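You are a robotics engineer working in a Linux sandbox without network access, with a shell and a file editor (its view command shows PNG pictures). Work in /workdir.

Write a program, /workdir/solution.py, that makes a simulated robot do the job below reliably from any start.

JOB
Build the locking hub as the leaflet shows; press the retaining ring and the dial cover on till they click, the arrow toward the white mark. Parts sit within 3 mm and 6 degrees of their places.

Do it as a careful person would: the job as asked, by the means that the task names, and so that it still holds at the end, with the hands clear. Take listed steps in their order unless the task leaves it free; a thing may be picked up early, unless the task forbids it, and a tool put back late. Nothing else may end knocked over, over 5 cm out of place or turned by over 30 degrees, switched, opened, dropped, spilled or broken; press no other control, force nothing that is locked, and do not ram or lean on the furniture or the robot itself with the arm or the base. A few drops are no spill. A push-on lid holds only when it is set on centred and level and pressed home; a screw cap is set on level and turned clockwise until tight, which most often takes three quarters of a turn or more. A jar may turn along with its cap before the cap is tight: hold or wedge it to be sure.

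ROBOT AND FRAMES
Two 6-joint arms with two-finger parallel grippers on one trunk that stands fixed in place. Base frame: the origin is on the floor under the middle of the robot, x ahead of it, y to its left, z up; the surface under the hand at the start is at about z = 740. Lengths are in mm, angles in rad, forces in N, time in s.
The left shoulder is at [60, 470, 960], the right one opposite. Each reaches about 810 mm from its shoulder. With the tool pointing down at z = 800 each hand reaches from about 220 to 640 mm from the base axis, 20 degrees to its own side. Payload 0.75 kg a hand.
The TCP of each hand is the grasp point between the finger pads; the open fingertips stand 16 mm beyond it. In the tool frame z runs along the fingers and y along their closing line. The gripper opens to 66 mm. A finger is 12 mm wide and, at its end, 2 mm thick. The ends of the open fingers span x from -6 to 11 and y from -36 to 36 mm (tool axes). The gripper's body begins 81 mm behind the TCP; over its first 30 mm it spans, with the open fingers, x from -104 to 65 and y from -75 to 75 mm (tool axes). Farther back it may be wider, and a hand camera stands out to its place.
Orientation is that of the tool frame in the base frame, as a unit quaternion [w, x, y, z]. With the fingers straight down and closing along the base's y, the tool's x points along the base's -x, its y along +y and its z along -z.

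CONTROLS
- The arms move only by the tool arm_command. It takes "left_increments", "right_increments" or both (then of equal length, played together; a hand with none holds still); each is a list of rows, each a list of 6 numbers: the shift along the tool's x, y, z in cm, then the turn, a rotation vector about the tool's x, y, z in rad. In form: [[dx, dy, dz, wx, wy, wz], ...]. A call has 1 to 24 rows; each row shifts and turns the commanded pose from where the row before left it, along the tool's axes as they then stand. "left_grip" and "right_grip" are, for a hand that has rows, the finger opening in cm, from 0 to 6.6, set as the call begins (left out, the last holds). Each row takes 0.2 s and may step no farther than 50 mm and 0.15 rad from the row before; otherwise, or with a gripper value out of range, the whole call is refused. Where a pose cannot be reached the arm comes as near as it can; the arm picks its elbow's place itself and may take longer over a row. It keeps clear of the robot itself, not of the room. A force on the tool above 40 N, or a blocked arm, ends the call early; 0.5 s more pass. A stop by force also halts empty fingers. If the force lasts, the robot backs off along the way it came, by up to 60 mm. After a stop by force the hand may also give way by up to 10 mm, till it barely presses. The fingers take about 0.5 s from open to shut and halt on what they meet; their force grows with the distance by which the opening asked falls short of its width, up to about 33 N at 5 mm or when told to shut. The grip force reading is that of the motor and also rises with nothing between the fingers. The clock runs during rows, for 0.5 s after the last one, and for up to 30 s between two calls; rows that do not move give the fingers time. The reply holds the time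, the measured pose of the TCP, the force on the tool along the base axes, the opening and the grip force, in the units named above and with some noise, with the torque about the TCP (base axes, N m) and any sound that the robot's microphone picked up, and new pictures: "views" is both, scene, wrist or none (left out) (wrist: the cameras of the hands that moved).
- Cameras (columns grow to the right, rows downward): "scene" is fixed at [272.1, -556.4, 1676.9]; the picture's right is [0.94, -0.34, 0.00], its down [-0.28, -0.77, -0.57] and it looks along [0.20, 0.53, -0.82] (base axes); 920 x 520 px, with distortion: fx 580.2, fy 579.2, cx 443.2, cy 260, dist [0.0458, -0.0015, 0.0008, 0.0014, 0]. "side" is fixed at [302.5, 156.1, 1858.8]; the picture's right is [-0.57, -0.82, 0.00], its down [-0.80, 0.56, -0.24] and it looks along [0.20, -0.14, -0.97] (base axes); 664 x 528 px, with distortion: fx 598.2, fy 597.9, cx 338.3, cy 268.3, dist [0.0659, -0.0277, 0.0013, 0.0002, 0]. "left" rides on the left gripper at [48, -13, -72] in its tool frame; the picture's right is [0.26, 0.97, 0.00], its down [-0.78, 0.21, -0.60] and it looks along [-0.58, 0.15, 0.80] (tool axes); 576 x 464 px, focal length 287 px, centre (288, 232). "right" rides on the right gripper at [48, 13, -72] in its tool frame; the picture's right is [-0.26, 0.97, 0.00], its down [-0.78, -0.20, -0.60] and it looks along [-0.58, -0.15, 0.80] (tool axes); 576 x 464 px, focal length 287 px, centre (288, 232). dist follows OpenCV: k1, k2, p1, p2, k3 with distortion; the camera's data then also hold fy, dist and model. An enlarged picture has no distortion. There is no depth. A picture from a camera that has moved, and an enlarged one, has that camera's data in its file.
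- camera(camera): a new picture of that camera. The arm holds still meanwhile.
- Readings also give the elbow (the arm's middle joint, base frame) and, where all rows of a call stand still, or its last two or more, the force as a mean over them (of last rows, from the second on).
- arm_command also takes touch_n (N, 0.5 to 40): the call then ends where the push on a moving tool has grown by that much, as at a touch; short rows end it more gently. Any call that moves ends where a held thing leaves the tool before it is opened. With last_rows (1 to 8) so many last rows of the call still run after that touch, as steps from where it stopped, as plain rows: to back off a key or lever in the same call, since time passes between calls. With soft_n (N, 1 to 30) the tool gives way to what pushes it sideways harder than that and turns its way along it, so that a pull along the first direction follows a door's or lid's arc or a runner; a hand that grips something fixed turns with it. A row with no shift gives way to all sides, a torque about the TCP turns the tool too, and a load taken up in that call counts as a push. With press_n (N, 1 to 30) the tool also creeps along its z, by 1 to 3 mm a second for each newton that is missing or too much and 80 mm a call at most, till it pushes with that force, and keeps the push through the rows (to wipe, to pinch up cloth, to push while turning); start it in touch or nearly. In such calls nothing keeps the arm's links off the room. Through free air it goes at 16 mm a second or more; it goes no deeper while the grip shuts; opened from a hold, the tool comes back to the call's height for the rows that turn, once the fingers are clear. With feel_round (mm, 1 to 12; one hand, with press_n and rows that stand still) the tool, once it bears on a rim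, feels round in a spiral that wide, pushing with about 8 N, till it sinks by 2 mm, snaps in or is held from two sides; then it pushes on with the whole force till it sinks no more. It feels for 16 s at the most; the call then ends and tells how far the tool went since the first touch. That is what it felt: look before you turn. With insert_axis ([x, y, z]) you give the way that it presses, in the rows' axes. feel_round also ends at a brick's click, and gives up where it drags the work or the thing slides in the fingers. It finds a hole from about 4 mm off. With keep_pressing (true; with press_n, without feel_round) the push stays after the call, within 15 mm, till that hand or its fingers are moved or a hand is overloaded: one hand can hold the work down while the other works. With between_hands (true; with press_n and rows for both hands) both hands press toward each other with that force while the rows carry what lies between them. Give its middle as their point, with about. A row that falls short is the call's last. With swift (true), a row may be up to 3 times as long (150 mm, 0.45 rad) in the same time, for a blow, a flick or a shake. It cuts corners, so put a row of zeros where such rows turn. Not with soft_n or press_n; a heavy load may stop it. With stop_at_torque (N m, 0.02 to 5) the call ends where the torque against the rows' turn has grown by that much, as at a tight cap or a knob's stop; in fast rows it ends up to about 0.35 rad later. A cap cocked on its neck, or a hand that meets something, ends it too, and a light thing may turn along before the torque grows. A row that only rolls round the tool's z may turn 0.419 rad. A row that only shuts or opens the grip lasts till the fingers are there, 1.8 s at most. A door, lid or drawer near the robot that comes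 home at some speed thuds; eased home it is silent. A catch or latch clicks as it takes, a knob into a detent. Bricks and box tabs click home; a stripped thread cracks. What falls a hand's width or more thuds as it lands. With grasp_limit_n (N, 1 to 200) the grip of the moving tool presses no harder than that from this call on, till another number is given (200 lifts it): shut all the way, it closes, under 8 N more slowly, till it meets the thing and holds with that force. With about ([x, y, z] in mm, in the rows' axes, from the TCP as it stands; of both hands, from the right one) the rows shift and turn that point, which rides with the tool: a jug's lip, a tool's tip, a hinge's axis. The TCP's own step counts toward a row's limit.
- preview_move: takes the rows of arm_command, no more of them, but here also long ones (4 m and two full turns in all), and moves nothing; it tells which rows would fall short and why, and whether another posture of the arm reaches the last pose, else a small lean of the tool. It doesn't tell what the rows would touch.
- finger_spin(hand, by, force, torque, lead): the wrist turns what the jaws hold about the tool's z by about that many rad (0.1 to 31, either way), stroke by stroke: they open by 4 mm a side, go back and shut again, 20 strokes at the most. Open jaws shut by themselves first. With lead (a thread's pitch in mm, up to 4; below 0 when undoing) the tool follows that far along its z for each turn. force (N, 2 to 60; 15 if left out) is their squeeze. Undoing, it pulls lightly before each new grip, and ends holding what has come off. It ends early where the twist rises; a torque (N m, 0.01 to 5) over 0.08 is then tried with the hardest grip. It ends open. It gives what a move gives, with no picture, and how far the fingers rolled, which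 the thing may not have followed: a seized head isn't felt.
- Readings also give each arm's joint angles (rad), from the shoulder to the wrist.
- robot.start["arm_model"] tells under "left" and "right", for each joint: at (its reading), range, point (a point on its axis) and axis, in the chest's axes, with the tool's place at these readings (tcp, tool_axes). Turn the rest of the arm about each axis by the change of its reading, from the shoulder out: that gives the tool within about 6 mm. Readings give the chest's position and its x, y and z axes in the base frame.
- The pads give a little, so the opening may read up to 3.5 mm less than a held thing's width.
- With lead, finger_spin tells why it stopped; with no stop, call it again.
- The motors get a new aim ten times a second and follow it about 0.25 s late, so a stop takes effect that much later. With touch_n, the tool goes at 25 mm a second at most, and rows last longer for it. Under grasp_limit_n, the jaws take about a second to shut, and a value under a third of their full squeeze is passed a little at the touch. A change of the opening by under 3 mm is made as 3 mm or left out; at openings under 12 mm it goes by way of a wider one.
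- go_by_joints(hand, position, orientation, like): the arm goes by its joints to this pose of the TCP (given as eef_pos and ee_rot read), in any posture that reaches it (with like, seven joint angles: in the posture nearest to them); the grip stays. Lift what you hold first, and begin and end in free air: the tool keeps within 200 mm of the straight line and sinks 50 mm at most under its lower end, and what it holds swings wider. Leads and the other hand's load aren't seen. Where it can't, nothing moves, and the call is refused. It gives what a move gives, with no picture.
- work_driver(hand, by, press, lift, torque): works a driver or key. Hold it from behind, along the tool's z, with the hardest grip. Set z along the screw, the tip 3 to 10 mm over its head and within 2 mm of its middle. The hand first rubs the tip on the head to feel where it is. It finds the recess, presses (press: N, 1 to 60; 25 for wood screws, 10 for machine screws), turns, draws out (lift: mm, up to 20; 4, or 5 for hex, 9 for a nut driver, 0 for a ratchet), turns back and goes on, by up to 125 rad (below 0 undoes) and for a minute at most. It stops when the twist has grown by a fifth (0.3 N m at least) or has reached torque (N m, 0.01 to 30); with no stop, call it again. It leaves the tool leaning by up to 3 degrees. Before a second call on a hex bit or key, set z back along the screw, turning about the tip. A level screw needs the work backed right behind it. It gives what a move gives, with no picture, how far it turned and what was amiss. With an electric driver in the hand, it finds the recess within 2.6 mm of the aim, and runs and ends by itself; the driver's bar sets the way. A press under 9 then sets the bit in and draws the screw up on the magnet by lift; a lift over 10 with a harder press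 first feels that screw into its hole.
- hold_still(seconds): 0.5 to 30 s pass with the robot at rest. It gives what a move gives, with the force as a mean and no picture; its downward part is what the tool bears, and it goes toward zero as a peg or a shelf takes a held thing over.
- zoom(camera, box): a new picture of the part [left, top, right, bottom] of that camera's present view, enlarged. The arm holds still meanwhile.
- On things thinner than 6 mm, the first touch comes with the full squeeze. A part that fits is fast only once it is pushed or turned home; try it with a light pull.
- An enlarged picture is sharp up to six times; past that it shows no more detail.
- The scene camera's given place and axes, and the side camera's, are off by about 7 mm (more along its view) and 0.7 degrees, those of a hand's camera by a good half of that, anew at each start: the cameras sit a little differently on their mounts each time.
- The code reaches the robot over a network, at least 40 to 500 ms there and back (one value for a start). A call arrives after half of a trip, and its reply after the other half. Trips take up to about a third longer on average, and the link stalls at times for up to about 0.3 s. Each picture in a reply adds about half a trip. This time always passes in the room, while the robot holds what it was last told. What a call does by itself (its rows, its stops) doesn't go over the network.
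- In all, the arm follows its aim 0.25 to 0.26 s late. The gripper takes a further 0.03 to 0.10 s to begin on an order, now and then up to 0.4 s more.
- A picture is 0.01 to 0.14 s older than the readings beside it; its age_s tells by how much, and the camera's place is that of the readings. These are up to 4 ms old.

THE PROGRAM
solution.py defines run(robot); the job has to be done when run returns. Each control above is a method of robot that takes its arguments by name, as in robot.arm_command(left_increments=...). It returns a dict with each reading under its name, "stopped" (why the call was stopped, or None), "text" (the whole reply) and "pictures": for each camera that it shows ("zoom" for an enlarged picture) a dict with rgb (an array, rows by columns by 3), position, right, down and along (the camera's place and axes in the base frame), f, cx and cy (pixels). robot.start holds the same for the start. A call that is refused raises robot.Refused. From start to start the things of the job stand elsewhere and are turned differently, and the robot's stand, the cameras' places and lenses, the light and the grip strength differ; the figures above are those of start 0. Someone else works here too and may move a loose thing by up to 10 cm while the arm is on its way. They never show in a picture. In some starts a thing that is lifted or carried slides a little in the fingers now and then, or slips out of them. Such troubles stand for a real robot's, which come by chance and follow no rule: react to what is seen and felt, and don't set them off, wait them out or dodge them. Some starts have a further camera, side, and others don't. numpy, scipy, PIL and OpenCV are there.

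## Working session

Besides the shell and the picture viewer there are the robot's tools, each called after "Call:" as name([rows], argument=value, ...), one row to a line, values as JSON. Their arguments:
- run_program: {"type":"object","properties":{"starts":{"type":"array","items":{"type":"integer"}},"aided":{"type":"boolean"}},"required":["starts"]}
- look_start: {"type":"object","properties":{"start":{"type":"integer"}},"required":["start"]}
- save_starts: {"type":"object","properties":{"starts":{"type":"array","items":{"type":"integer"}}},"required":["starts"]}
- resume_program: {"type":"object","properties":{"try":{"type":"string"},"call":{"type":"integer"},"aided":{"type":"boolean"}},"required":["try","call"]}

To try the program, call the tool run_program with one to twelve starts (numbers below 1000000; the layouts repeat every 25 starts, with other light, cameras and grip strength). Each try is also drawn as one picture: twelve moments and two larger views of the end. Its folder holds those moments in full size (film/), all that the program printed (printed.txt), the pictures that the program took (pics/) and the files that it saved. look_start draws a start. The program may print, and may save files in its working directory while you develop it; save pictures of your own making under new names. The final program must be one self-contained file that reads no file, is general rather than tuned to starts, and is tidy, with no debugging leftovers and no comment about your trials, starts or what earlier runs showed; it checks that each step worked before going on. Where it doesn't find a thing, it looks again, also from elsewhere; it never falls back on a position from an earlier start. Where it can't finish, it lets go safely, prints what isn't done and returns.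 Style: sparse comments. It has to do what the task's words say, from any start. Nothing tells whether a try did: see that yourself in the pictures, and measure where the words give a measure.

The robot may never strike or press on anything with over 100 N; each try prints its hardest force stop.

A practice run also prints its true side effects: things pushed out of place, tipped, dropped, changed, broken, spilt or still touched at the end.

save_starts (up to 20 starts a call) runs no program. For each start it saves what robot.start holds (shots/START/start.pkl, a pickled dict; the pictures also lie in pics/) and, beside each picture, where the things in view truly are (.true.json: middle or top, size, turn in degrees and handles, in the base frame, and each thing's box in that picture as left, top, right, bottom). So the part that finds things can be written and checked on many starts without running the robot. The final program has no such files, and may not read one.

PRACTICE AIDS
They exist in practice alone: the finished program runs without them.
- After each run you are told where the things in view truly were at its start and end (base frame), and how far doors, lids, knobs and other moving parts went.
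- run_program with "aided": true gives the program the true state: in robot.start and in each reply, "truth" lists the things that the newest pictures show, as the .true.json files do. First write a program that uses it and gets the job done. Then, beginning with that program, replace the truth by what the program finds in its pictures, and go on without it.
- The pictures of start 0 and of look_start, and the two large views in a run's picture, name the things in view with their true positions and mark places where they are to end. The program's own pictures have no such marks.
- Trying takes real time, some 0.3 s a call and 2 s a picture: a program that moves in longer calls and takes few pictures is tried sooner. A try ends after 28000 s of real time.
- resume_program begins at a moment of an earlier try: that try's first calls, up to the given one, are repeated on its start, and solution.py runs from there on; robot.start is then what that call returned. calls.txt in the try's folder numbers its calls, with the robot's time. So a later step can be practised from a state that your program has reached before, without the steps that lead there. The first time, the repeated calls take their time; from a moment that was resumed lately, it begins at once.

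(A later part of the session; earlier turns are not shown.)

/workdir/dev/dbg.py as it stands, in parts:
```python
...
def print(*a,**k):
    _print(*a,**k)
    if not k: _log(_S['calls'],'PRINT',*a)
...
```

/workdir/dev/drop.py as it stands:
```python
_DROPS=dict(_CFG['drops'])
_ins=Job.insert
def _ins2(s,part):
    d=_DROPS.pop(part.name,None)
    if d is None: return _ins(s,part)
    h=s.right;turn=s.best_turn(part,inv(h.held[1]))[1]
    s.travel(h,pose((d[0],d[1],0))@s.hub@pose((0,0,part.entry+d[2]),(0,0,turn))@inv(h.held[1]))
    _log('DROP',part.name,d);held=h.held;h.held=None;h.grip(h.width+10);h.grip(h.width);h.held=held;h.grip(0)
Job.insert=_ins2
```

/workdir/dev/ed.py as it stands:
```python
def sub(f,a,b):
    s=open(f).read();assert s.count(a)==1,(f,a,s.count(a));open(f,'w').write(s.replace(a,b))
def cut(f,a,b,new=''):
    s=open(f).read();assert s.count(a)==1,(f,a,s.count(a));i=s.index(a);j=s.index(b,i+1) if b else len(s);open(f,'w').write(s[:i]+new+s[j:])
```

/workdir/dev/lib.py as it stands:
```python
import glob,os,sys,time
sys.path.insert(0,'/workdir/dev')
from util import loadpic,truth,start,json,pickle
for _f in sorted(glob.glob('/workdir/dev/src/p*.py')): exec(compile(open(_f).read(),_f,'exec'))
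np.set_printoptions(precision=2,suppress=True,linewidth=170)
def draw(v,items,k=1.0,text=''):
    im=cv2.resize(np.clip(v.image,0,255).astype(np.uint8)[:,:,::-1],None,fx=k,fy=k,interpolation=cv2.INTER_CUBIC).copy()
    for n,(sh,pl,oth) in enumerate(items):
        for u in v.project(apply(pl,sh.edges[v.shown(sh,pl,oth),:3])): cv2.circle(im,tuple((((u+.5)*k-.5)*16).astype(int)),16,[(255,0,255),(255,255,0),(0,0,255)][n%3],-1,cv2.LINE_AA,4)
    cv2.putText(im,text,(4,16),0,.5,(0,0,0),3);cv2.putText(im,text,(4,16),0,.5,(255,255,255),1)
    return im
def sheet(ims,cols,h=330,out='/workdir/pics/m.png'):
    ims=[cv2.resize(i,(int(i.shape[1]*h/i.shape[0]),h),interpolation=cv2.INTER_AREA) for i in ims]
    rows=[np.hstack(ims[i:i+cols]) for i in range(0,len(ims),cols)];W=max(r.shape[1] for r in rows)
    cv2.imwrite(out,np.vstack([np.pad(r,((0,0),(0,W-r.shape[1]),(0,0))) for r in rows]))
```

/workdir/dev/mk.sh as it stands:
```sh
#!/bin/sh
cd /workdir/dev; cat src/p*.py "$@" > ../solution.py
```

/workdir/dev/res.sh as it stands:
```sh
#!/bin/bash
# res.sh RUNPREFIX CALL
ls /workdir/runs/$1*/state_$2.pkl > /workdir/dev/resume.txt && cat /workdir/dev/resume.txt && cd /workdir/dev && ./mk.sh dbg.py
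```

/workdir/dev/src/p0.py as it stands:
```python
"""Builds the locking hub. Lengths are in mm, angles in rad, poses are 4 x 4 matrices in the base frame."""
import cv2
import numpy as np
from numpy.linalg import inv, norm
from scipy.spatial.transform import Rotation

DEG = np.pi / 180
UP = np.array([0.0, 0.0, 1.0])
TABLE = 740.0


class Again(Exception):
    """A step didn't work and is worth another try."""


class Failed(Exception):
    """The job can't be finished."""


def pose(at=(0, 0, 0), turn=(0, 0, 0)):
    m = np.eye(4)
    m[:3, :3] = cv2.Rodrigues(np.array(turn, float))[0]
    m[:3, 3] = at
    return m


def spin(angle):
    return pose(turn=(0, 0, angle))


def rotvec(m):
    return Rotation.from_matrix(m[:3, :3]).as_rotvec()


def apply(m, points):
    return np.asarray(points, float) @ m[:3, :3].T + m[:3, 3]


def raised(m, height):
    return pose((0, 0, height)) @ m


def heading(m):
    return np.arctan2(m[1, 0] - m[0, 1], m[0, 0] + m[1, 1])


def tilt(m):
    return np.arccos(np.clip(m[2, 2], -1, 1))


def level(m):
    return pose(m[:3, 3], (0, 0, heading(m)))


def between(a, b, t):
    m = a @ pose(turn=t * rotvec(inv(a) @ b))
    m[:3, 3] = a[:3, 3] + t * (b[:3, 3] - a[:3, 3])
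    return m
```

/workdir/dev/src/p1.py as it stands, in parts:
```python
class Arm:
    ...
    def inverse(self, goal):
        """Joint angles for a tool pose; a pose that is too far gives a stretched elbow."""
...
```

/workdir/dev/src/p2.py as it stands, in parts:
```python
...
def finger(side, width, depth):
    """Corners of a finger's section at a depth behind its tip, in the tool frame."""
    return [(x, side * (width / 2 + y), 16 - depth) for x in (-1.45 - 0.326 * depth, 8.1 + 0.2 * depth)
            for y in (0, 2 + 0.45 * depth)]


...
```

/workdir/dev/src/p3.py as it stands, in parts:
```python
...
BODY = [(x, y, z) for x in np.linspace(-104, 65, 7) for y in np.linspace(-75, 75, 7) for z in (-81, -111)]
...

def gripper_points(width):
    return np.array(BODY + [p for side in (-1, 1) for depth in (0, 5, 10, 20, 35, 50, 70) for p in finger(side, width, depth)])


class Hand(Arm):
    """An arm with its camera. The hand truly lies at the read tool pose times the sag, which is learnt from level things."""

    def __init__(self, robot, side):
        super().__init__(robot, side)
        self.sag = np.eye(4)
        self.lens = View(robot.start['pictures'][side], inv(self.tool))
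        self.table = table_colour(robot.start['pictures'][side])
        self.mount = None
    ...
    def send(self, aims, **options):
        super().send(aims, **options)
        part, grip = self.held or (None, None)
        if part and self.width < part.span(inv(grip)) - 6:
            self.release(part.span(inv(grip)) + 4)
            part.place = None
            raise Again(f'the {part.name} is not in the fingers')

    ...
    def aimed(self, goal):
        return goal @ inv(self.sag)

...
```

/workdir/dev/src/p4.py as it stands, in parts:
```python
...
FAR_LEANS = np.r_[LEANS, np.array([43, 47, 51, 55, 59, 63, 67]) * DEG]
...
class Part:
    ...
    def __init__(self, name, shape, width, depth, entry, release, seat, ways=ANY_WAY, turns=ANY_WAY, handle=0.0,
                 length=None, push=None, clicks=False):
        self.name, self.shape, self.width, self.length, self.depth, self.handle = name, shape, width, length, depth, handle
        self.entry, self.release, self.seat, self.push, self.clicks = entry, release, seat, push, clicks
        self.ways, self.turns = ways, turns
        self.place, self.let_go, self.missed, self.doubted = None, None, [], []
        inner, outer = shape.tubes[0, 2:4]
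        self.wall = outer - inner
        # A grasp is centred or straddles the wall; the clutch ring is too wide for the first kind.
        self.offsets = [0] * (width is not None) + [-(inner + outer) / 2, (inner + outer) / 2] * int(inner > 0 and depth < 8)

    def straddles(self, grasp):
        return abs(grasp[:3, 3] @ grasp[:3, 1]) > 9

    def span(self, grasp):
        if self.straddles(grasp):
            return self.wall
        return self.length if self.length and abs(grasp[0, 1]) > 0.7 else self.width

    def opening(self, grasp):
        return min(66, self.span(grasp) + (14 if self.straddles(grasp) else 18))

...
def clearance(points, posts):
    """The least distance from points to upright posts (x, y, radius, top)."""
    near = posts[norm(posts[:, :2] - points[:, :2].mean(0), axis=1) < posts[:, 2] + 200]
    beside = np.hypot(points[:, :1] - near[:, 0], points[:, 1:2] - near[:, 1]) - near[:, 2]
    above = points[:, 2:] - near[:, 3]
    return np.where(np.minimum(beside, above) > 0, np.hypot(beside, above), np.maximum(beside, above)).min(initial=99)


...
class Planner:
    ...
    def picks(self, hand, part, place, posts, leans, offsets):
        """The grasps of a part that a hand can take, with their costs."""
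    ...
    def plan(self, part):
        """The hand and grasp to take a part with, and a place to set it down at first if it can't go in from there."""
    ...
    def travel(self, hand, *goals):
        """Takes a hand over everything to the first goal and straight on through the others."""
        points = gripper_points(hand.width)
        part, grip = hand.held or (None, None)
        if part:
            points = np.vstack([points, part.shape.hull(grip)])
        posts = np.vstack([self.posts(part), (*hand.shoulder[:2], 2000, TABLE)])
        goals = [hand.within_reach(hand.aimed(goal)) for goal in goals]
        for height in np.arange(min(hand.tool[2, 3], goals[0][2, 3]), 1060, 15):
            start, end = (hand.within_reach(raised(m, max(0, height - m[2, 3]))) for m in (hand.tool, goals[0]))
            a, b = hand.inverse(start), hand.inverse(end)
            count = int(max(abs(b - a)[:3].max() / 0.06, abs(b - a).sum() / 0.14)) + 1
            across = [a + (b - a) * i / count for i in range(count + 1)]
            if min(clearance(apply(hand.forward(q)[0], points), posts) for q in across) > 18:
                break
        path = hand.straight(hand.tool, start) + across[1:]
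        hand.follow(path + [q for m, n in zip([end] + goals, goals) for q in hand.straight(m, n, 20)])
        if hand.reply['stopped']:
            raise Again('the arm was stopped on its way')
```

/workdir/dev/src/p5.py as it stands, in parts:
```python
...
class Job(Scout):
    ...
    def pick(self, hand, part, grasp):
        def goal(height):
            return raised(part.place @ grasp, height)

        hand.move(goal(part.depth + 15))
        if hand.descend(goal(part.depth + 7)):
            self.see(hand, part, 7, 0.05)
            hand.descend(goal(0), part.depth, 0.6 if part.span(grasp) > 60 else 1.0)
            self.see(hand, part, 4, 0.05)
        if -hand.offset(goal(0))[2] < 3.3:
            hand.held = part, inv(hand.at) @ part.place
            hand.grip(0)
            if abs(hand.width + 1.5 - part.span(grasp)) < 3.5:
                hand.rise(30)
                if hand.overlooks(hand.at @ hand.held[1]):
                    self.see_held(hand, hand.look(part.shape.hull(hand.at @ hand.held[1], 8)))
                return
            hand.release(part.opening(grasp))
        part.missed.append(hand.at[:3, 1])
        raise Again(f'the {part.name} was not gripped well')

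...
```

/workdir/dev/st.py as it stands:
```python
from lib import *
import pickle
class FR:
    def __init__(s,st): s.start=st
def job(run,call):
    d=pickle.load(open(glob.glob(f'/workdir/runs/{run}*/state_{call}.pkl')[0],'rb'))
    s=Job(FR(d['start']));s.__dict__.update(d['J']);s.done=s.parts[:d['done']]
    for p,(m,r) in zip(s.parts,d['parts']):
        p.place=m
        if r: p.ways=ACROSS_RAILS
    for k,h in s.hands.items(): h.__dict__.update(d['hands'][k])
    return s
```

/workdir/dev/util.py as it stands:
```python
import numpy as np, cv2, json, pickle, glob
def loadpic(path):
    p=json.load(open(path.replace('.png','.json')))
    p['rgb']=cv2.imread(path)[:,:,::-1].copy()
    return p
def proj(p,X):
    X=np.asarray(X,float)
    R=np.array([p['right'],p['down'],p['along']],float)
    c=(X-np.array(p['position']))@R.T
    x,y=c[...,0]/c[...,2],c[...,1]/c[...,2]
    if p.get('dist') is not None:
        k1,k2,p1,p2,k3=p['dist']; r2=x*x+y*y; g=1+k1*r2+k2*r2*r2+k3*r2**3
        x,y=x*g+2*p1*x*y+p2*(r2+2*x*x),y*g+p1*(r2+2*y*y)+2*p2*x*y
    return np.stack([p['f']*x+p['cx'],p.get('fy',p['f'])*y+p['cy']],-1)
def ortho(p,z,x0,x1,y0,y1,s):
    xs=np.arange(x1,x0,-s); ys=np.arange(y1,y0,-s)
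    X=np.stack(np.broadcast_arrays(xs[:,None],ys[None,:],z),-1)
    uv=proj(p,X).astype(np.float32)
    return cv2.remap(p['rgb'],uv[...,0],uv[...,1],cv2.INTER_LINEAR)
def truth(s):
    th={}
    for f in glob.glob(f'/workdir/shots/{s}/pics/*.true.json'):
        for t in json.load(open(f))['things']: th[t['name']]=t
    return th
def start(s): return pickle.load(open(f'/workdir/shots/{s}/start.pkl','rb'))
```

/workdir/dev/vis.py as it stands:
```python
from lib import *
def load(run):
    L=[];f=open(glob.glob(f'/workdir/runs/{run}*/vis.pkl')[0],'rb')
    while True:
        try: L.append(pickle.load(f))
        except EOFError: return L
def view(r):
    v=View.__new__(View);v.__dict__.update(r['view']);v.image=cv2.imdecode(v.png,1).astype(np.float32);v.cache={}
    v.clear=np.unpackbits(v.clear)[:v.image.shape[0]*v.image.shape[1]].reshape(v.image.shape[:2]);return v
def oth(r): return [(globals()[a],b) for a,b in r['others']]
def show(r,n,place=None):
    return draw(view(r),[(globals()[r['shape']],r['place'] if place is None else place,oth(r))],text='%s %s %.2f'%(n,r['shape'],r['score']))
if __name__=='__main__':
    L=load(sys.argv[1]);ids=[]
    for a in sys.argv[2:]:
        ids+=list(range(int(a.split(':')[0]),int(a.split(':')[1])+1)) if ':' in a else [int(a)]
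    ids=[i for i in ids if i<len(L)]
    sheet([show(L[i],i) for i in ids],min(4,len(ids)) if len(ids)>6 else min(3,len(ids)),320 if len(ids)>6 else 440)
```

```bash
cd /workdir/dev; awk '/^77 fit/,/fit retaining/' ../runs/045_start23/log.txt | cut -c1-260 | head -130
```

```text
77 fit drive gear
  77 plan (0) left lean 59 q [-0.44 -0.21  0.68 -1.06  0.3   1.18] spot [360.  40.]
   v35 GEAR r50 0.77 [704.4 119.5 768.5] d [8.1 4.2 1. ] tilt [-0.9  1.3] yaw 4.2 0.3s
  81 plan (0) left lean 55 q [-0.57 -0.19  0.63  0.94  0.32 -1.15] spot [360.  40.]
  84 grip (1) 66 -> 66.1
   v36 GEAR r30 0.69 [706.6 141.  762.8] d [ 3.5 19.7 -4.1] tilt [ 0.9 -1.6] yaw 9.3 0.6s
85 pick left drive gear 
  88 descend True -2.8,1.9,6 1.0,2.0,7 0.1,0.6,1(F5)
   v37 GEAR r7 0.63 [707.6 134.6 762.4] d [-0.1 -4.5 -0.9] tilt [ 0.4 -0. ] yaw 8.9 0.5s
  95 descend True -0.0,5.1,20 0.4,2.5,17 0.3,0.8,14(F6) 0.8,0.3,12 -0.8,-0.5,6(F5) -0.0,-0.4,6 -0.2,0.3,-1(F6)
  96 grip (1) 0 -> 50.5
  99 !! stopped in row 3 (left hand): the arm was blocked; the commanded pose is now the measured one
99 put_down left 
  100 !! stopped in row 5 (left hand): the force on the tool passed its limit at 40 N (the readings are from after the stop); the commanded pose is now the measured one
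100 PRINT Trying again: the arm was stopped on its way.
100 recover
101 put_down left 
  107 descend False 5.4,0.2,34 5.4,-2.1,34 2.7,-0.7,34 0.6,-0.5,35(F6)
107 PRINT Trying again: there is no room for the drive gear.
107 recover
108 put_down left 
  111 descend False 0.3,0.6,33 0.9,-0.8,33 1.4,-2.1,33(F6)
111 PRINT Trying again: there is no room for the drive gear.
111 recover
112 put_down left 
  117 descend False 1.9,-2.1,37 3.7,-2.4,33 2.1,-1.3,34 1.8,-1.1,34 1.3,-1.1,34(F8)
117 PRINT Trying again: there is no room for the drive gear.
117 recover
118 put_down left 
  120 descend False -2.9,-0.4,33 0.2,-3.4,33(F10)
120 PRINT Trying again: there is no room for the drive gear.
120 recover
121 put_down left 
  126 descend False 0.7,0.5,36 1.3,0.3,33 0.6,0.9,31 0.7,0.2,31 0.6,-0.7,31(F11)
  127 grip (1) 66 -> 66.1
  128 plan (0) right lean 34 q [ 1.2  -0.27  0.57  0.1   0.7  -0.18] spot None
   v38 GEAR r50 0.81 [297.3 182.6 765.9] d [ -3.2   3.4 -10.7] tilt [-0.3 -0. ] yaw -152.2 0.2s
  133 plan (0) right lean 34 q [ 1.22 -0.24  0.55  0.04  0.68 -0.08] spot None
  135 grip (1) 66 -> 66.1
   v39 GEAR r30 0.85 [298.6 183.  765.5] d [ 1.8  0.5 -0.3] tilt [-0.2  0.1] yaw -152.4 0.1s
136 pick right drive gear 
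  140 descend True 1.0,1.3,8 0.5,2.7,7 0.1,1.4,2 -0.0,0.8,-1
   v40 GEAR r7 0.83 [298.7 183.1 765.3] d [ 0.3 -0.1 -0.1] tilt [0. 0.] yaw -152.4 0.2s
  147 descend True -0.3,0.9,17 -0.1,0.8,17 -0.0,1.1,16 -0.6,0.3,12 1.1,-0.2,9 -0.1,-1.2,4 -0.2,-2.2,-0
   v41 GEAR r4 0.76 [298.7 183.2 765.6] d [-0.   0.1  0.2] tilt [0. 0.] yaw -152.5 0.2s
  149 grip (1) 0 -> 50.5
   v42 GEAR r4 0.76 [298.5 182.  794.1] d [0.6 0.2 1.9] tilt [0.1 0.5] yaw -152.3 0.2s
151 insert drive gear
   v43 GEAR r4 0.00 [ 557.4 -149.3  885.4] d [0. 0. 0.] tilt [ 0.6 -1.3] yaw 151.1 0.1s
   v44 GEAR r10 0.20 [ 550.1 -153.3  882.4] d [-7.2 -4.  -3. ] tilt [2.2 1.5] yaw 140.4 0.1s
   v45 GEAR r10 0.00 [ 556.3 -149.6  885. ] d [0. 0. 0.] tilt [-10.3  -4.4] yaw 151.0 0.2s
   v46 GEAR r10 0.23 [ 548.6 -143.6  885.8] d [-10.    5.3   0.2] tilt [15.6  0.2] yaw 143.3 0.3s
   v47 GEAR r10 0.17 [ 553.6 -148.7  884.1] d [-1.7  1.2 -0.3] tilt [-20.1 -10. ] yaw 155.8 0.2s
   v48 GEAR r10 0.52 [ 550.4 -145.5  884.9] d [-9.3  3.2 -0.6] tilt [24.9  1.1] yaw 157.3 0.2s
153 PRINT Trying again: the drive gear has slipped.
153 recover
154 put_down right 
  158 descend False 1.4,3.5,33 1.0,2.5,30 1.0,2.3,29(F6)
  159 grip (1) 66 -> 66.1
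  160 plan (0) right lean 14 q [ 0.31 -0.55  1.05 -0.02  0.84  0.06] spot None
   v49 GEAR r50 0.86 [ 599.4 -299.4  764.4] d [ -1.6  -1.7 -11. ] tilt [ 0.4 -0. ] yaw -178.9 0.2s
   v50 DIAL_SPRING r20 0.87 [ 676.1 -344.8  749.7] d [ 4.5  0.8 -4.6] tilt [-0.2  0.1] yaw 0.0 0.1s
  163 plan (0) right lean 14 q [ 0.31 -0.53  1.06 -0.01  0.83  0.03] spot None
  165 grip (1) 66 -> 66.1
   v51 GEAR r30 0.85 [ 600.3 -300.2  764.8] d [ 0.2 -0.8  0.3] tilt [-0.3  0.3] yaw -179.0 0.1s
166 pick right drive gear 
  169 descend True 0.2,0.9,9 -1.3,-0.6,2 -0.9,-0.4,1
   v52 GEAR r7 0.85 [ 599.7 -300.   764.8] d [-0.3 -0.1 -0.1] tilt [-0.1 -0.1] yaw -179.0 0.1s
  176 descend True -0.6,-0.3,19 -0.6,-0.2,16 -0.6,-0.1,13 0.5,0.4,10 1.2,0.4,8 1.8,0.7,6 -0.7,-0.0,-1
   v53 GEAR r4 0.86 [ 600.1 -299.9  764.6] d [ 0.5  0.1 -0.2] tilt [-0.  0.] yaw -179.1 0.2s
  178 grip (1) 0 -> 50.5
   v54 GEAR r4 0.82 [ 600.  -300.   791.3] d [-0.4  0.1  0.5] tilt [0.3 0.1] yaw -179.2 0.1s
180 insert drive gear
   v55 GEAR r4 0.74 [ 561.3 -152.1  891.3] d [-0.1  0.1  0.2] tilt [-0.3  0.6] yaw -148.7 0.1s
   v56 STUDDED_HUB r12 0.89 [ 560.8 -151.1  827. ] d [ 0.2 -0.2  0.2] tilt [ 0.  -0.2] yaw -178.7 0.2s
  182 watch (1) [-0.4  0.8 64.3] tilt [ 0.3 -0.8] yaw 30.0
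  185 descend True 1.2,0.8,9 1.5,-0.1,5 -0.5,0.2,0
   v57 GEAR r4 0.79 [ 560.6 -151.6  863.7] d [ 0.3 -0.6  0. ] tilt [ 0.3 -0.2] yaw -148.5 0.2s
   v58 STUDDED_HUB r12 0.90 [ 560.9 -151.4  827. ] d [ 0.1 -0.1  0. ] tilt [-0. -0.] yaw -178.7 0.2s
  186 watch (1) [ 0.3  0.2 36.6] tilt [-0.3  0.2] yaw 30.2
  200 descend True -0.3,-0.2,32 0.0,-0.4,30 -0.1,-1.4,28 0.1,-1.6,26 -0.7,-0.8,25 0.2,-0.1,24 0.4,0.0,23 0.5,0.0,23(F5) 1.0,0.2,16 0.4,-0.2,13 0.4,-0.1,10 0.5,-0.1,7 0.4,-0.2,3 0.4,-0.1,2 0.4,-0.2,0
   v59 GEAR r4 0.80 [ 561.1 -151.   831.9] d [-0.3  0.5 -0.4] tilt [1.8 1. ] yaw -148.9 0.2s
   v60 STUDDED_HUB r12 0.88 [ 560.6 -151.4  827. ] d [-0.3  0.1 -0. ] tilt [ 0. -0.] yaw -178.7 0.2s
  201 watch (1) [-0.5 -0.3  4.9] tilt [-1.9 -1. ] yaw 29.8
  202 grip (1) 56 -> 56.5
  205 grip (1) 66 -> 66.1
   v61 STUDDED_HUB r12 0.84 [ 560.7 -151.4  826.7] d [ 0.1 -0.  -0.3] tilt [-0.   0.3] yaw -178.7 0.3s
   v62 GEAR r8 0.91 [ 560.4 -151.3  823.8] d [-0.3 -0.2  0.1] tilt [ 0. -0.] yaw -148.1 0.1s
  206 see_seat (3) [0.4 0.1 0.1] tilt [-0.  0.] yaw 0.7
206 fit retaining ring
```

```bash
cd /workdir/runs/045_start23; ls; ls film pics | head -40; sed -n 94,104p calls.txt | cut -c1-600; cat printed.txt | head -20
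```

```text
calls.txt
film
film.png
log.txt
pics
printed.txt
solution.py
state_12.pkl
state_206.pkl
state_296.pkl
state_336.pkl
state_376.pkl
state_413.pkl
state_449.pkl
state_77.pkl
vis.pkl
film:
00_0s.png
01_37s.png
02_64s.png
03_99s.png
04_134s.png
05_169s.png
06_218s.png
07_280s.png
08_352s.png
09_488s.png
10_605s.png
11_724s.png

pics:
000_left.json
000_left.png
000_right.json
000_right.png
000_scene.json
000_scene.png
000_side.json
000_side.png
007_zoom.json
007_zoom.png
008_zoom.json
008_zoom.png
009_zoom.json
009_zoom.png
010_zoom.json
010_zoom.png
011_zoom.json
011_zoom.png
012_zoom.json
012_zoom.png
015_right.json
015_right.png
019_zoom.json
019_zoom.png
023_zoom.json
94 166.6 s arm_command
95 167.7 s arm_command
96 169.3 s arm_command
97 170.8 s arm_command
98 172.0 s arm_command
99 173.5 s arm_command
100 175.3 s arm_command
101 177.1 s arm_command
102 183.2 s arm_command
103 188.7 s arm_command
104 189.9 s arm_command
Trying again: the arm was stopped on its way.
Trying again: there is no room for the drive gear.
Trying again: there is no room for the drive gear.
Trying again: there is no room for the drive gear.
Trying again: there is no room for the drive gear.
Trying again: the drive gear has slipped.
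```

View /workdir/runs/045_start23/film/05_169s.png

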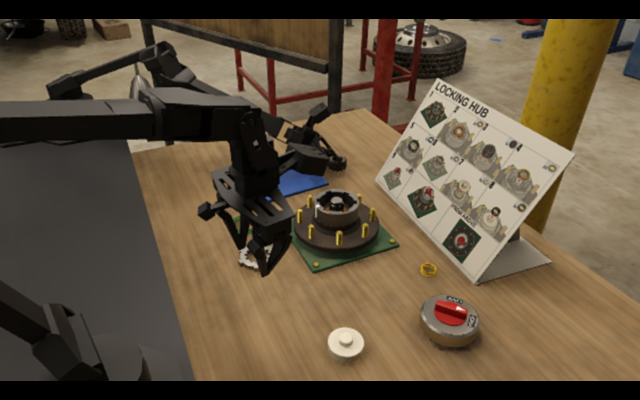

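```bash
cd /workdir/dev; cat > ex1.py <<'E'
import sys
E
python3 - <<'E'
from st import *
s=job('045_start23',77);h=s.hands['left'];p=s.parts[1]
print(h.shoulder,s.hub[:3,3],[ (q.name,q.place[:3,3].round()) for q in s.parts if q.place is not None])
print(s.robot.start['arm_model']['left']['range'])
p.place=pose((704.4,119.5,768.5),(0,0,4.2*DEG))
posts=s.posts(p)
for c,g in s.picks(h,p,p.place,posts,FAR_LEANS,p.offsets)[:8]:
    G=p.place@g;print('%.1f'%c,'lean %.0f az %.0f'%(np.arccos(-G[2,2])/DEG,np.arctan2(G[1,2],G[0,2])/DEG),h.inverse(G),h.inverse(raised(G,30)),h.inverse(raised(G,70)))
E
```

```text
[ 59.9 470.1 960. ] [ 560.55 -150.93  826.82] [('thrust washer', array([ 561., -151.,  797.])), ('drive gear', array([696., 115., 767.])), ('retaining ring', array([470.,  75., 755.])), ('return spring', array([382., -44., 752.])), ('clutch ring', array([ 367., -161.,  752.])), ('cam cup', array([ 430., -442.,  756.])), ('dial spring', array([ 672., -346.,  754.])), ('dial cover', array([ 620., -478.,  768.]))]
[[-3.05433, 3.05433], [-1.81514, 1.22173], [0.0, 0.0], [0.03491, 3.10669], [-3.05433, 3.05433], [-1.8326, 2.19911], [-3.05433, 3.05433]]
26.9 lean 59 az -41 [-0.43 -0.2   0.7  -1.34  0.25  1.48] [-0.43 -0.27  0.73 -1.21  0.26  1.34] [-0.43 -0.35  0.75 -1.01  0.28  1.14]
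27.4 lean 59 az -11 [-0.59 -0.17  0.64  1.28  0.36 -1.48] [-0.59 -0.24  0.68  1.2   0.37 -1.39] [-0.59 -0.32  0.7   1.07  0.4  -1.25]
28.5 lean 55 az -41 [-0.44 -0.19  0.64 -0.9   0.29  1.04] [-0.44 -0.26  0.67 -0.81  0.31  0.95] [-0.44 -0.33  0.68 -0.69  0.36  0.82]
28.8 lean 55 az -11 [-0.59 -0.16  0.58  0.97  0.4  -1.17] [-0.59 -0.23  0.61  0.9   0.42 -1.1 ] [-0.59 -0.31  0.63  0.8   0.46 -0.99]
39.5 lean 63 az -41 [-0.43 -0.19  0.74 -1.8   0.26  1.94] [-0.43 -0.27  0.78 -1.67  0.25  1.81] [-0.43 -0.35  0.81 -1.45  0.25  1.58]
40.1 lean 63 az -11 [-0.6  -0.17  0.68  1.6   0.36 -1.79] [-0.6  -0.24  0.73  1.52  0.36 -1.71] [-0.6  -0.33  0.76  1.37  0.37 -1.55]
69.8 lean 67 az -41 [-0.43 -0.18  0.77 -2.13  0.31  2.27] [-0.43 -0.26  0.81 -2.05  0.3   2.18] [-0.43 -0.35  0.85 -1.88  0.28  2.01]
83.1 lean 67 az -11 [-0.6  -0.16  0.72  1.87  0.4  -2.06] [-0.6  -0.23  0.76  1.8   0.39 -1.99] [-0.6  -0.32  0.8   1.68  0.38 -1.86]
```

```bash
cd /workdir/dev; rm -f ex1.py; cat > e.py <<'E'
from ed import *
cut('src/p3.py','def gripper_points(width):','class Hand(Arm):','''@lru_cache(None)
def gripper_points(width):
    """Points on the gripper's body and, close together, on its fingers."""
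    points = list(BODY)
    for side in (-1, 1):
        for depth in (0, 5, 10, 16, 23, 31, 40, 50, 60, 70):
            corners = np.array(finger(side, width, depth))
            for u in np.linspace(0, 1, 2 + depth // 20):
                inner, outer = corners[:2] + u * (corners[2:] - corners[:2])
                points += list(np.linspace(inner, outer, 2 + depth // 30))
    return np.array(points)


''')
sub('src/p0.py','import cv2\n','from functools import lru_cache\n\nimport cv2\n')
sub('src/p4.py','points = gripper_points(hand.width)','points = gripper_points(round(hand.width))')
sub('src/p4.py','self.wall = outer - inner\n','self.wall = outer - inner + 30 / max(inner, 1)\n')
sub('src/p3.py','self.width < part.span(inv(grip)) - 6','self.width < max(part.span(inv(grip)) - 6, 1)')
sub('src/p5.py','if abs(hand.width + 1.5 - part.span(grasp)) < 3.5:','if hand.width > 1 and abs(hand.width + 1.5 - part.span(grasp)) < 3.5:')
sub('src/p4.py','''    near = posts[norm(posts[:, :2] - points[:, :2].mean(0), axis=1) < posts[:, 2] + 200]
''','''    low, high = points.min(0) - 25, points.max(0) + 25
    near = posts[(posts[:, 3] > low[2]) & (norm(posts[:, :2] - np.clip(posts[:, :2], low[:2], high[:2]), axis=1) < posts[:, 2])]
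''')
E
python3 e.py; python3 - <<'E'
from st import *
import vis
print(len(gripper_points(40)))
L=vis.load('045_start20');s=job('045_start20',362);h=s.right;p=s.parts[6]
p.place=L[121]['place'];posts=s.posts(p);print(len(posts),s.hub[:3,3],heading(s.hub)/DEG,[(q.name,q.wall) for q in s.parts])
for cost,g in s.picks(h,p,p.place,posts,FAR_LEANS,p.offsets)[:14]:
    G=p.place@g;w=p.opening(g)
    print('%.1f'%cost,'W' if p.straddles(g) else ' ','lean %.0f az %.0f'%(np.arccos(-G[2,2])/DEG,np.arctan2(G[1,2],G[0,2])/DEG),'near' if G[2,0]<0 else 'far',h.inverse(h.aimed(G)),'clear %.1f'%clearance(apply(G,gripper_points(w)),posts))
t=time.time();r=s.plan(p);print(time.time()-t,r[2])
E
```

```text
291
282 [ 560.72 -151.27  827.15] 178.88664855251 [('thrust washer', np.float64(12.596153846153847)), ('drive gear', np.float64(14.807692307692307)), ('retaining ring', np.float64(9.190076335877864)), ('return spring', np.float64(3.5344827586206895)), ('clutch ring', np.float64(15.921585903083699)), ('cam cup', np.float64(61.0)), ('dial spring', np.float64(4.3076923076923075)), ('dial cover', np.float64(80.0))]
26.5 W lean 37 az 45 far [ 0.3  -0.27  0.69  0.49  0.61  2.34] clear 4.2
30.4 W lean 34 az 45 near [ 0.3  -0.21  0.54  0.41  0.76 -0.71] clear 5.4
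30.6 W lean 39 az 45 near [ 0.29 -0.26  0.67  0.57  0.62 -0.87] clear 2.8
33.2 W lean 43 az 45 near [ 0.28 -0.28  0.76  0.73  0.54 -1.04] clear 3.2
42.5 W lean 29 az 45 far [ 0.32 -0.18  0.45  0.28  0.85  2.54] clear 4.3
42.6   lean 39 az 60 near [ 0.26 -0.18  0.52  0.66  0.84 -1.13] clear -2.7
42.9   lean 37 az 60 far [ 0.27 -0.2   0.56  0.61  0.81  2.04] clear -4.7
43.2   lean 34 az 45 near [ 0.32 -0.25  0.61  0.41  0.71 -0.71] clear -6.5
43.6 W lean 34 az 30 near [ 0.35 -0.28  0.69  0.2   0.59 -0.31] clear -2.9
46.0 W lean 29 az 30 near [ 0.35 -0.22  0.52  0.14  0.78 -0.24] clear -2.3
46.8 W lean 39 az 30 near [ 0.34 -0.32  0.81  0.31  0.43 -0.42] clear -3.0
47.7   lean 51 az 60 near [ 0.23 -0.22  0.72  1.08  0.72 -1.55] clear -5.1
47.7   lean 47 az 60 near [ 0.24 -0.22  0.67  0.93  0.74 -1.4 ] clear -5.2
48.7 W lean 39 az 60 near [ 0.28 -0.24  0.63  0.68  0.79 -1.16] clear -2.7
4.483460187911987 [[   0.26   -0.97    0.    540.  ]
 [   0.97    0.26    0.   -320.  ]
 [   0.      0.      1.    752.  ]
 [   0.      0.      0.      1.  ]]
```

```bash
cd /workdir/runs; for p in "clutch ring" "return spring" "thrust washer" "retaining ring" "dial spring" "drive gear" "cam cup" "dial cover"; do echo -n "$p: "; cat 03[6-9]*/log.txt 04*/log.txt | awk -v p="$p" '/ pick /{c=(index($0,p)>0)} /grip \(1\) 0 ->/{if(c) print $NF; c=0}' | sort -n | tr '\n' ' '; echo; done; cd ../dev; ./res.sh 045_start20 362
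```

```text
clutch ring: 14.7 14.8 14.8 14.8 14.8 14.8 14.9 14.9 14.9 14.9 14.9 15.0 15.0 15.0 15.0 15.0 15.0 15.0 15.0 15.0 15.0 15.0 15.1 15.1 15.1 15.1 15.2 15.3 
return spring: 60.8 60.8 60.8 60.9 60.9 60.9 61.1 61.1 61.2 61.3 61.3 61.4 61.4 61.5 61.5 61.5 61.6 61.6 61.6 61.6 61.6 61.7 61.7 61.8 61.9 61.9 
thrust washer: 10.5 51.0 51.1 51.1 51.1 51.1 51.2 51.2 51.3 51.3 51.3 51.4 51.4 51.4 51.4 51.5 51.5 51.5 51.5 51.5 51.5 51.7 51.7 51.8 51.8 51.9 51.9 51.9 51.9 51.9 51.9 51.9 52.0 52.2 52.2 52.3 52.5 52.5 52.5 52.6 52.6 52.7 52.8 52.8 52.8 52.8 52.9 52.9 52.9 52.9 56.9 
retaining ring: 37.7 37.7 37.7 37.7 37.7 37.8 37.8 38.0 38.0 38.1 38.1 38.1 38.1 38.1 38.2 38.2 38.2 38.2 38.2 38.3 38.4 38.4 38.4 38.4 38.5 38.5 38.5 38.6 38.6 38.6 38.6 38.6 38.8 38.8 38.8 38.8 38.9 38.9 38.9 
dial spring: 4.1 4.3 4.9 5.5 29.0 29.0 29.0 29.0 29.1 29.1 29.1 29.1 29.1 29.1 29.1 29.2 29.2 29.2 29.2 29.2 29.3 29.4 
drive gear: 50.2 50.2 50.3 50.3 50.3 50.3 50.3 50.3 50.3 50.3 50.3 50.3 50.4 50.4 50.4 50.4 50.4 50.4 50.4 50.4 50.4 50.4 50.5 50.5 50.5 50.5 50.5 50.5 50.5 50.5 50.5 50.5 50.5 50.5 50.5 50.5 50.7 50.8 
cam cup: 22.2 22.2 22.3 22.3 22.3 22.3 22.3 22.3 22.4 22.4 22.4 22.4 22.4 22.5 22.5 22.5 22.6 22.6 22.6 22.6 
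dial cover: 13.5 13.5 13.5 13.6 13.6 13.6 13.6 13.6 13.6 13.6 13.6 13.6 13.6 13.7 13.7 13.7 13.7 13.8 53.5 53.6 53.6 53.8 
/workdir/runs/045_start20/state_362.pkl
```

Call:
resume_program(try="045_start20", call=362, aided=true)

```text
start 20: the program ran to its end; ended at 1059 s after 223 calls; force stops 0; side effects: none; picture: runs/046_start20/film.png
truly, at the start (base frame, mm): thrust washer middle [464.0, 204.0, 762.0], turned -110.0 degrees; drive gear middle [542.0, 101.0, 763.0], turned 62.0 degrees; return spring middle [456.0, -41.0, 752.0], turned 74.0 degrees; dial spring middle [684.0, -202.0, 746.0], turned -73.0 degrees; clutch ring middle [387.0, -323.0, 746.0], turned -67.0 degrees; cam cup middle [618.0, -324.0, 753.0], turned 147.0 degrees; retaining ring middle [433.0, 119.0, 762.0], turned -110.0 degrees; dial cover middle [723.0, -517.0, 766.0], turned 132.0 degrees; parts board middle [500.0, 142.0, 750.0], turned -110.0 degrees
truly, at the end (base frame, mm): thrust washer middle [560.0, -150.0, 797.0], turned -168.0 degrees; drive gear middle [560.0, -150.0, 812.0], turned 30.0 degrees; return spring middle [560.0, -149.0, 802.0], turned -2.0 degrees; dial spring middle [681.0, -203.0, 746.0], turned -72.0 degrees; clutch ring middle [560.0, -149.0, 815.0], turned -90.0 degrees; cam cup middle [560.0, -149.0, 834.0], turned 160.0 degrees; retaining ring middle [560.0, -150.0, 828.0], turned -166.0 degrees; dial cover middle [723.0, -517.0, 766.0], turned 132.0 degrees; parts board middle [500.0, 142.0, 750.0], turned -110.0 degrees
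Trying again: the dial spring was not gripped well.
Trying again: the dial spring was not gripped well.
Trying again: the dial spring was not gripped well.
Trying again: the dial spring was not gripped well.
Trying again: the dial spring was not gripped well.
Trying again: the dial spring was not gripped well.
Trying again: the dial spring was not gripped well.
Trying again: the dial spring was not gripped well.
Trying again: the dial spring was not gripped well.
Trying again: the dial spring was not gripped well.
Stopped: the dial spring could not be fitted. Not fitted: dial spring, dial cover
```

```bash
cd /workdir/dev; grep -v -E 'RING r6|SPRING r6|grip \(1\) (66|18)|recover' ../runs/046_start20/log.txt | cut -c1-240 | head -75
```

```text
362 fit dial spring
  362 plan (0) right wall lean 29 q [ 0.29 -0.24  0.62  0.46  0.73  2.4 ] spot [ 540. -320.]
   v0 DIAL_SPRING r50 0.74 [ 683.8 -204.4  751.2] d [2.4 1.  0.1] tilt [-2.6 -3. ] yaw 0.1 0.1s
  364 plan (0) right wall lean 29 q [ 0.29 -0.21  0.54  0.42  0.79 -0.73] spot [ 580. -360.]
   v1 DIAL_SPRING r30 0.79 [ 684.4 -204.8  749.6] d [4.6 4.1 1.1] tilt [0.3 1.6] yaw 0.1 0.2s
  367 plan (0) right wall lean 37 q [ 0.31 -0.26  0.66  0.41  0.64  2.41] spot [ 540. -320.]
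   v2 DIAL_SPRING r30 0.85 [ 684.4 -199.5  750.3] d [-0.3  4.   0.3] tilt [ 2.1 -7. ] yaw 0.1 0.1s
371 pick right dial spring 
  376 descend True 1.4,1.6,11 1.2,2.0,9 0.2,-0.7,2 0.1,-0.7,2 -0.6,-0.1,0
   v3 DIAL_SPRING r7 0.82 [ 684.7 -200.7  750.5] d [ 0.3 -1.2  0.1] tilt [ 3.2 -8.6] yaw 0.1 0.1s
  386 descend False -1.0,1.2,14 -1.7,0.8,10 0.4,1.1,10 1.9,0.6,10 0.6,0.2,9 0.6,0.4,9 0.8,-0.2,6 -0.2,-0.8,2 -0.1,-0.7,2 0.6,-0.1,1(F6)
   v4 DIAL_SPRING r4 0.79 [ 684.5 -200.4  747.9] d [-0.2  0.3 -2.6] tilt [  3.7 -10.1] yaw 0.1 0.1s
387 PRINT Trying again: the dial spring was not gripped well.
      T dial spring [683.0, -202.0, 746.0] -73.0 0
  388 plan (0) right wall lean 34 q [ 0.29 -0.27  0.73  0.62  0.57 -0.61] spot [ 580. -360.]
   v5 DIAL_SPRING r50 0.85 [ 682.6 -206.   748. ] d [-1.9 -5.6  0.1] tilt [1.8 1.7] yaw -0.2 0.1s
  392 plan (0) right wall lean 37 q [ 0.3  -0.27  0.7   0.49  0.6   2.33] spot [ 540. -320.]
   v6 DIAL_SPRING r30 0.83 [ 683.3 -201.5  752.6] d [-2.1  1.9  2.9] tilt [ 2.9 -6.6] yaw -0.2 0.1s
396 pick right dial spring 
  400 descend True 1.0,0.6,10 0.5,0.6,6 -0.5,0.5,3 -0.6,-0.4,0
   v7 DIAL_SPRING r7 0.84 [ 683.7 -200.8  749.1] d [ 0.4  0.7 -3.5] tilt [ 3.6 -8.7] yaw -0.1 0.1s
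  408 descend False -1.0,-0.9,18 -1.2,-0.7,14 -0.0,0.5,13 -0.0,0.2,10 -0.4,0.3,7 -0.7,0.4,4 0.3,-0.1,4(F5) 1.5,-0.0,3(F7)
      T dial spring [684.0, -202.0, 746.0] -73.0 0
   v8 DIAL_SPRING r4 0.78 [ 684.4 -199.6  745.2] d [ 0.7  1.2 -3.9] tilt [  4.3 -13.5] yaw -0.1 0.1s
409 PRINT Trying again: the dial spring was not gripped well.
      T dial spring [683.0, -202.0, 746.0] -73.0 0
  410 plan (0) right wall lean 34 q [ 0.28 -0.24  0.68  0.63  0.63 -0.6 ] spot [ 580. -360.]
   v9 DIAL_SPRING r50 0.84 [ 685.9 -203.3  748.3] d [ 1.5 -3.6  3.2] tilt [ 0.1 -1. ] yaw 0.1 0.1s
  414 plan (0) right wall lean 37 q [ 0.3  -0.27  0.7   0.47  0.59  2.35] spot [ 540. -320.]
   v12 DIAL_SPRING r30 0.85 [ 682.6 -200.3  748.9] d [-3.4  4.5  0.7] tilt [ 3.6 -7.5] yaw 0.0 0.1s
418 pick right dial spring 
  421 descend True -1.3,1.8,7 -1.4,1.4,3 -0.9,1.2,-0
   v13 DIAL_SPRING r7 0.81 [ 683.2 -201.3  750.9] d [ 0.6 -1.   2. ] tilt [ 4.4 -8.9] yaw 0.0 0.1s
  431 descend False -1.6,2.3,12 0.5,1.8,12 1.8,0.6,11 0.7,-1.0,7 0.6,-1.1,7 0.4,-0.6,7 -0.9,-0.6,3 -0.8,-0.4,3(F5) -0.5,0.7,2 -0.4,0.7,2(F6)
   v14 DIAL_SPRING r4 0.80 [ 683.6 -199.9  746. ] d [ 0.4  1.4 -4.9] tilt [  4.6 -14.1] yaw 0.2 0.1s
432 PRINT Trying again: the dial spring was not gripped well.
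  433 plan (0) right wall lean 34 q [ 0.27 -0.24  0.68  0.69  0.64 -0.64] spot [ 580. -360.]
   v15 DIAL_SPRING r50 0.85 [ 684.4 -205.6  750. ] d [ 0.8 -5.8  4. ] tilt [0.1 1.1] yaw 0.4 0.4s
  437 plan (0) right wall lean 37 q [ 0.3  -0.27  0.71  0.51  0.6   2.31] spot [ 540. -320.]
   v16 DIAL_SPRING r30 0.83 [ 682.4 -201.4  751.2] d [-2.2  2.6  0.9] tilt [ 3.1 -6.4] yaw 0.3 0.1s
441 pick right dial spring 
  444 descend True -1.1,1.2,7 -0.9,0.6,5 0.3,-0.9,1
   v17 DIAL_SPRING r7 0.82 [ 682.8 -200.9  748.4] d [ 0.4  0.5 -2.8] tilt [ 4.2 -8.8] yaw 0.3 0.2s
  452 descend False -0.2,-1.2,19 0.3,-1.9,17 0.4,0.1,16 -0.2,-0.1,13(F5) 0.5,0.4,11 -0.3,0.1,7 -0.3,0.1,5(F5) 0.0,0.3,4(F6)
   v18 DIAL_SPRING r4 0.79 [ 683.6 -199.7  745.3] d [ 0.8  1.1 -3.1] tilt [  4.1 -13.6] yaw 0.4 0.1s
453 PRINT Trying again: the dial spring was not gripped well.
      T dial spring [682.0, -203.0, 746.0] -72.0 0
  454 plan (0) right wall lean 34 q [ 0.28 -0.24  0.68  0.64  0.63 -0.61] spot [ 580. -360.]
   v19 DIAL_SPRING r50 0.82 [ 684.  -203.7  750.4] d [ 0.4 -4.   5.1] tilt [-0.2 -0.1] yaw 0.4 0.3s
  458 plan (0) right wall lean 37 q [ 0.3  -0.28  0.71  0.5   0.6   2.31] spot [ 540. -320.]
   v20 DIAL_SPRING r30 0.84 [ 681.8 -201.5  748. ] d [-2.   2.4 -2.2] tilt [  1.7 -10.4] yaw 0.6 0.1s
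462 pick right dial spring 
  464 descend True -0.8,-0.5,8 -3.1,-0.1,1
   v21 DIAL_SPRING r7 0.76 [ 682.3 -200.2  746.6] d [ 0.5  1.3 -1.4] tilt [  2.3 -11.9] yaw 0.5 0.1s
  470 descend False -3.6,-1.3,17 -2.1,-1.5,14 -0.9,0.3,13 -1.5,0.3,8 -0.2,0.3,8(F5) -0.0,0.3,7(F6)
   v22 DIAL_SPRING r4 0.79 [ 682.7 -199.6  745.6] d [ 0.4  0.5 -1. ] tilt [  2.4 -12.4] yaw 0.5 0.1s
471 PRINT Trying again: the dial spring was not gripped well.
  472 plan (0) right wall lean 34 q [ 0.29 -0.27  0.73  0.64  0.58 -0.64] spot [ 580. -360.]
   v23 DIAL_SPRING r50 0.82 [ 683.5 -204.3  750.2] d [ 0.8 -4.6  4.6] tilt [0.  0.1] yaw 0.7 0.1s
  476 plan (0) right wall lean 37 q [ 0.3  -0.27  0.71  0.51  0.6   2.3 ] spot [ 540. -320.]
   v24 DIAL_SPRING r30 0.86 [ 681.8 -201.4  748.5] d [-1.7  2.7 -1.7] tilt [ 3.8 -6.9] yaw 0.5 0.1s
480 pick right dial spring 
  484 descend True -0.9,0.8,8 -1.2,1.3,6 1.1,0.9,4 -0.0,-0.6,-2
   v25 DIAL_SPRING r7 0.79 [ 682.4 -200.7  747.3] d [ 0.5  0.7 -1.2] tilt [ 5.  -9.1] yaw 0.5 0.1s
  491 descend False -0.6,-1.2,14 0.5,-1.0,15 -0.8,-0.2,10 -1.7,-0.4,6(F5) -0.7,0.2,5(F5) 1.1,0.8,5 1.7,0.9,5(F8)
   v26 DIAL_SPRING r4 0.79 [ 683.  -200.2  745.9] d [ 0.6  0.4 -1.4] tilt [ 5.1 -9.7] yaw 0.6 0.1s
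492 PRINT Trying again: the dial spring was not gripped well.
  493 plan (0) right wall lean 34 q [ 0.3  -0.24  0.64  0.5   0.67 -0.5 ] spot [ 580. -360.]
   v27 DIAL_SPRING r50 0.84 [ 684.1 -203.4  750.1] d [ 1.1 -3.2  4.2] tilt [-0. -0.] yaw 0.6 0.1s
  497 plan (0) right wall lean 37 q [ 0.3  -0.27  0.7   0.51  0.61  2.31] spot [ 540. -320.]
   v28 DIAL_SPRING r30 0.83 [ 681.9 -201.8  752.3] d [-2.2  1.6  2.3] tilt [ 2.5 -8. ] yaw 0.6 0.1s
501 pick right dial spring 
  504 descend True -0.4,1.9,8 -1.5,0.9,6 -1.7,-0.4,-1
   v29 DIAL_SPRING r7 0.83 [ 682.3 -201.   748.2] d [ 0.5  0.8 -4.2] tilt [ 3.2 -9.9] yaw 0.6 0.1s
  514 descend False -2.2,-1.1,18 -2.7,-0.3,14 -1.4,-0.6,12 -1.5,-0.5,9 -0.0,-0.6,9 0.2,-0.8,8 -0.4,0.9,5 1.5,-0.1,5 2.1,-0.0,5(F6) 2.3,0.5,4(F8)
```

```bash
cd /workdir/dev; grep -n "sag" src/*.py dbg.py drop.py; python3 - <<'E'
import pickle,glob,numpy as np
from scipy.spatial.transform import Rotation as R
from lib import *
for f in sorted(glob.glob('/workdir/runs/045_start2[01]/state_*.pkl')):
    d=pickle.load(open(f,'rb'));print(f[-25:],rotvec(d['hands']['right']['sag'])/DEG,rotvec(d['hands']['left']['sag'])/DEG)
E
ls ../runs/046_start20/pics | head; cat ../runs/046_start20/pics/$(ls ../runs/046_start20/pics | grep zoom.json | tail -1)
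```

```text
src/p3.py:23:    """An arm with its camera. The hand truly lies at the read tool pose times the sag, which is learnt from level things."""
src/p3.py:27:        self.sag = np.eye(4)
src/p3.py:35:        return self.tool @ self.sag
src/p3.py:69:        """Takes a thing that was seen as truly level, corrects the sag, and returns its corrected place."""
src/p3.py:72:        self.sag = inv(self.tool) @ turn @ self.at
src/p3.py:90:        return goal @ inv(self.sag)
src/p5.py:18:        self.hub_sag = np.eye(4)
src/p5.py:160:                    self.hub, self.hub_sag = marked, hand.sag
src/p5.py:172:            self.hub_sag = self.right.sag
src/p5.py:331:        hand.sag = self.hub_sag
dbg.py:93:           hands={s:{k:v for k,v in h.__dict__.items() if k in('aim','sag','mount')} for s,h in job.hands.items()})
/045_start20/state_12.pkl [ 0.74  0.07 -0.12] [0. 0. 0.]
045_start20/state_166.pkl [ 0.8  -0.05 -0.13] [ 0.01 -0.95 -0.  ]
045_start20/state_252.pkl [ 0.73 -0.06 -0.12] [ 0.29 -0.68 -0.02]
045_start20/state_287.pkl [ 0.79 -0.04 -0.13] [ 0.29 -0.68 -0.02]
045_start20/state_324.pkl [ 0.75 -0.05 -0.17] [ 0.29 -0.68 -0.02]
045_start20/state_362.pkl [ 0.78 -0.03 -0.17] [ 0.29 -0.68 -0.02]
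/045_start20/state_84.pkl [ 0.76 -0.06 -0.13] [ 0.05 -0.72 -0.01]
/045_start21/state_11.pkl [ 2.68 -0.79 -0.49] [0. 0. 0.]
045_start21/state_157.pkl [ 2.76 -0.65 -0.49] [-2.87 -0.97  0.57]
045_start21/state_330.pkl [ 2.84 -0.7  -0.22] [-2.87 -0.97  0.57]
045_start21/state_369.pkl [ 2.84 -0.7  -0.21] [-2.87 -0.97  0.57]
045_start21/state_414.pkl [ 2.84 -0.79 -0.57] [-2.87 -0.97  0.57]
045_start21/state_450.pkl [ 2.78 -0.71 -0.59] [-2.87 -0.97  0.57]
045_start21/state_488.pkl [ 2.8  -0.73 -0.48] [-2.87 -0.97  0.57]
/045_start21/state_81.pkl [ 2.77 -0.7  -0.5 ] [-2.59 -1.22  0.48]
406_zoom.json
406_zoom.png
408_zoom.json
408_zoom.png
412_zoom.json
412_zoom.png
416_zoom.json
416_zoom.png
422_zoom.json
422_zoom.png
{"position": [696.8, -238.9, 841.8], "right": [0.5417, -0.799, -0.2614], "down": [-0.828, -0.5605, -0.0026], "along": [-0.1445, 0.2179, -0.9652], "f": 1146.9, "cx": 436.0, "cy": 344.0, "age_s": 0.029}
```

```bash
cd /workdir/dev; python3 vis.py 046_start20 1 2 3 4 7 8
```

```text
(no output)
```

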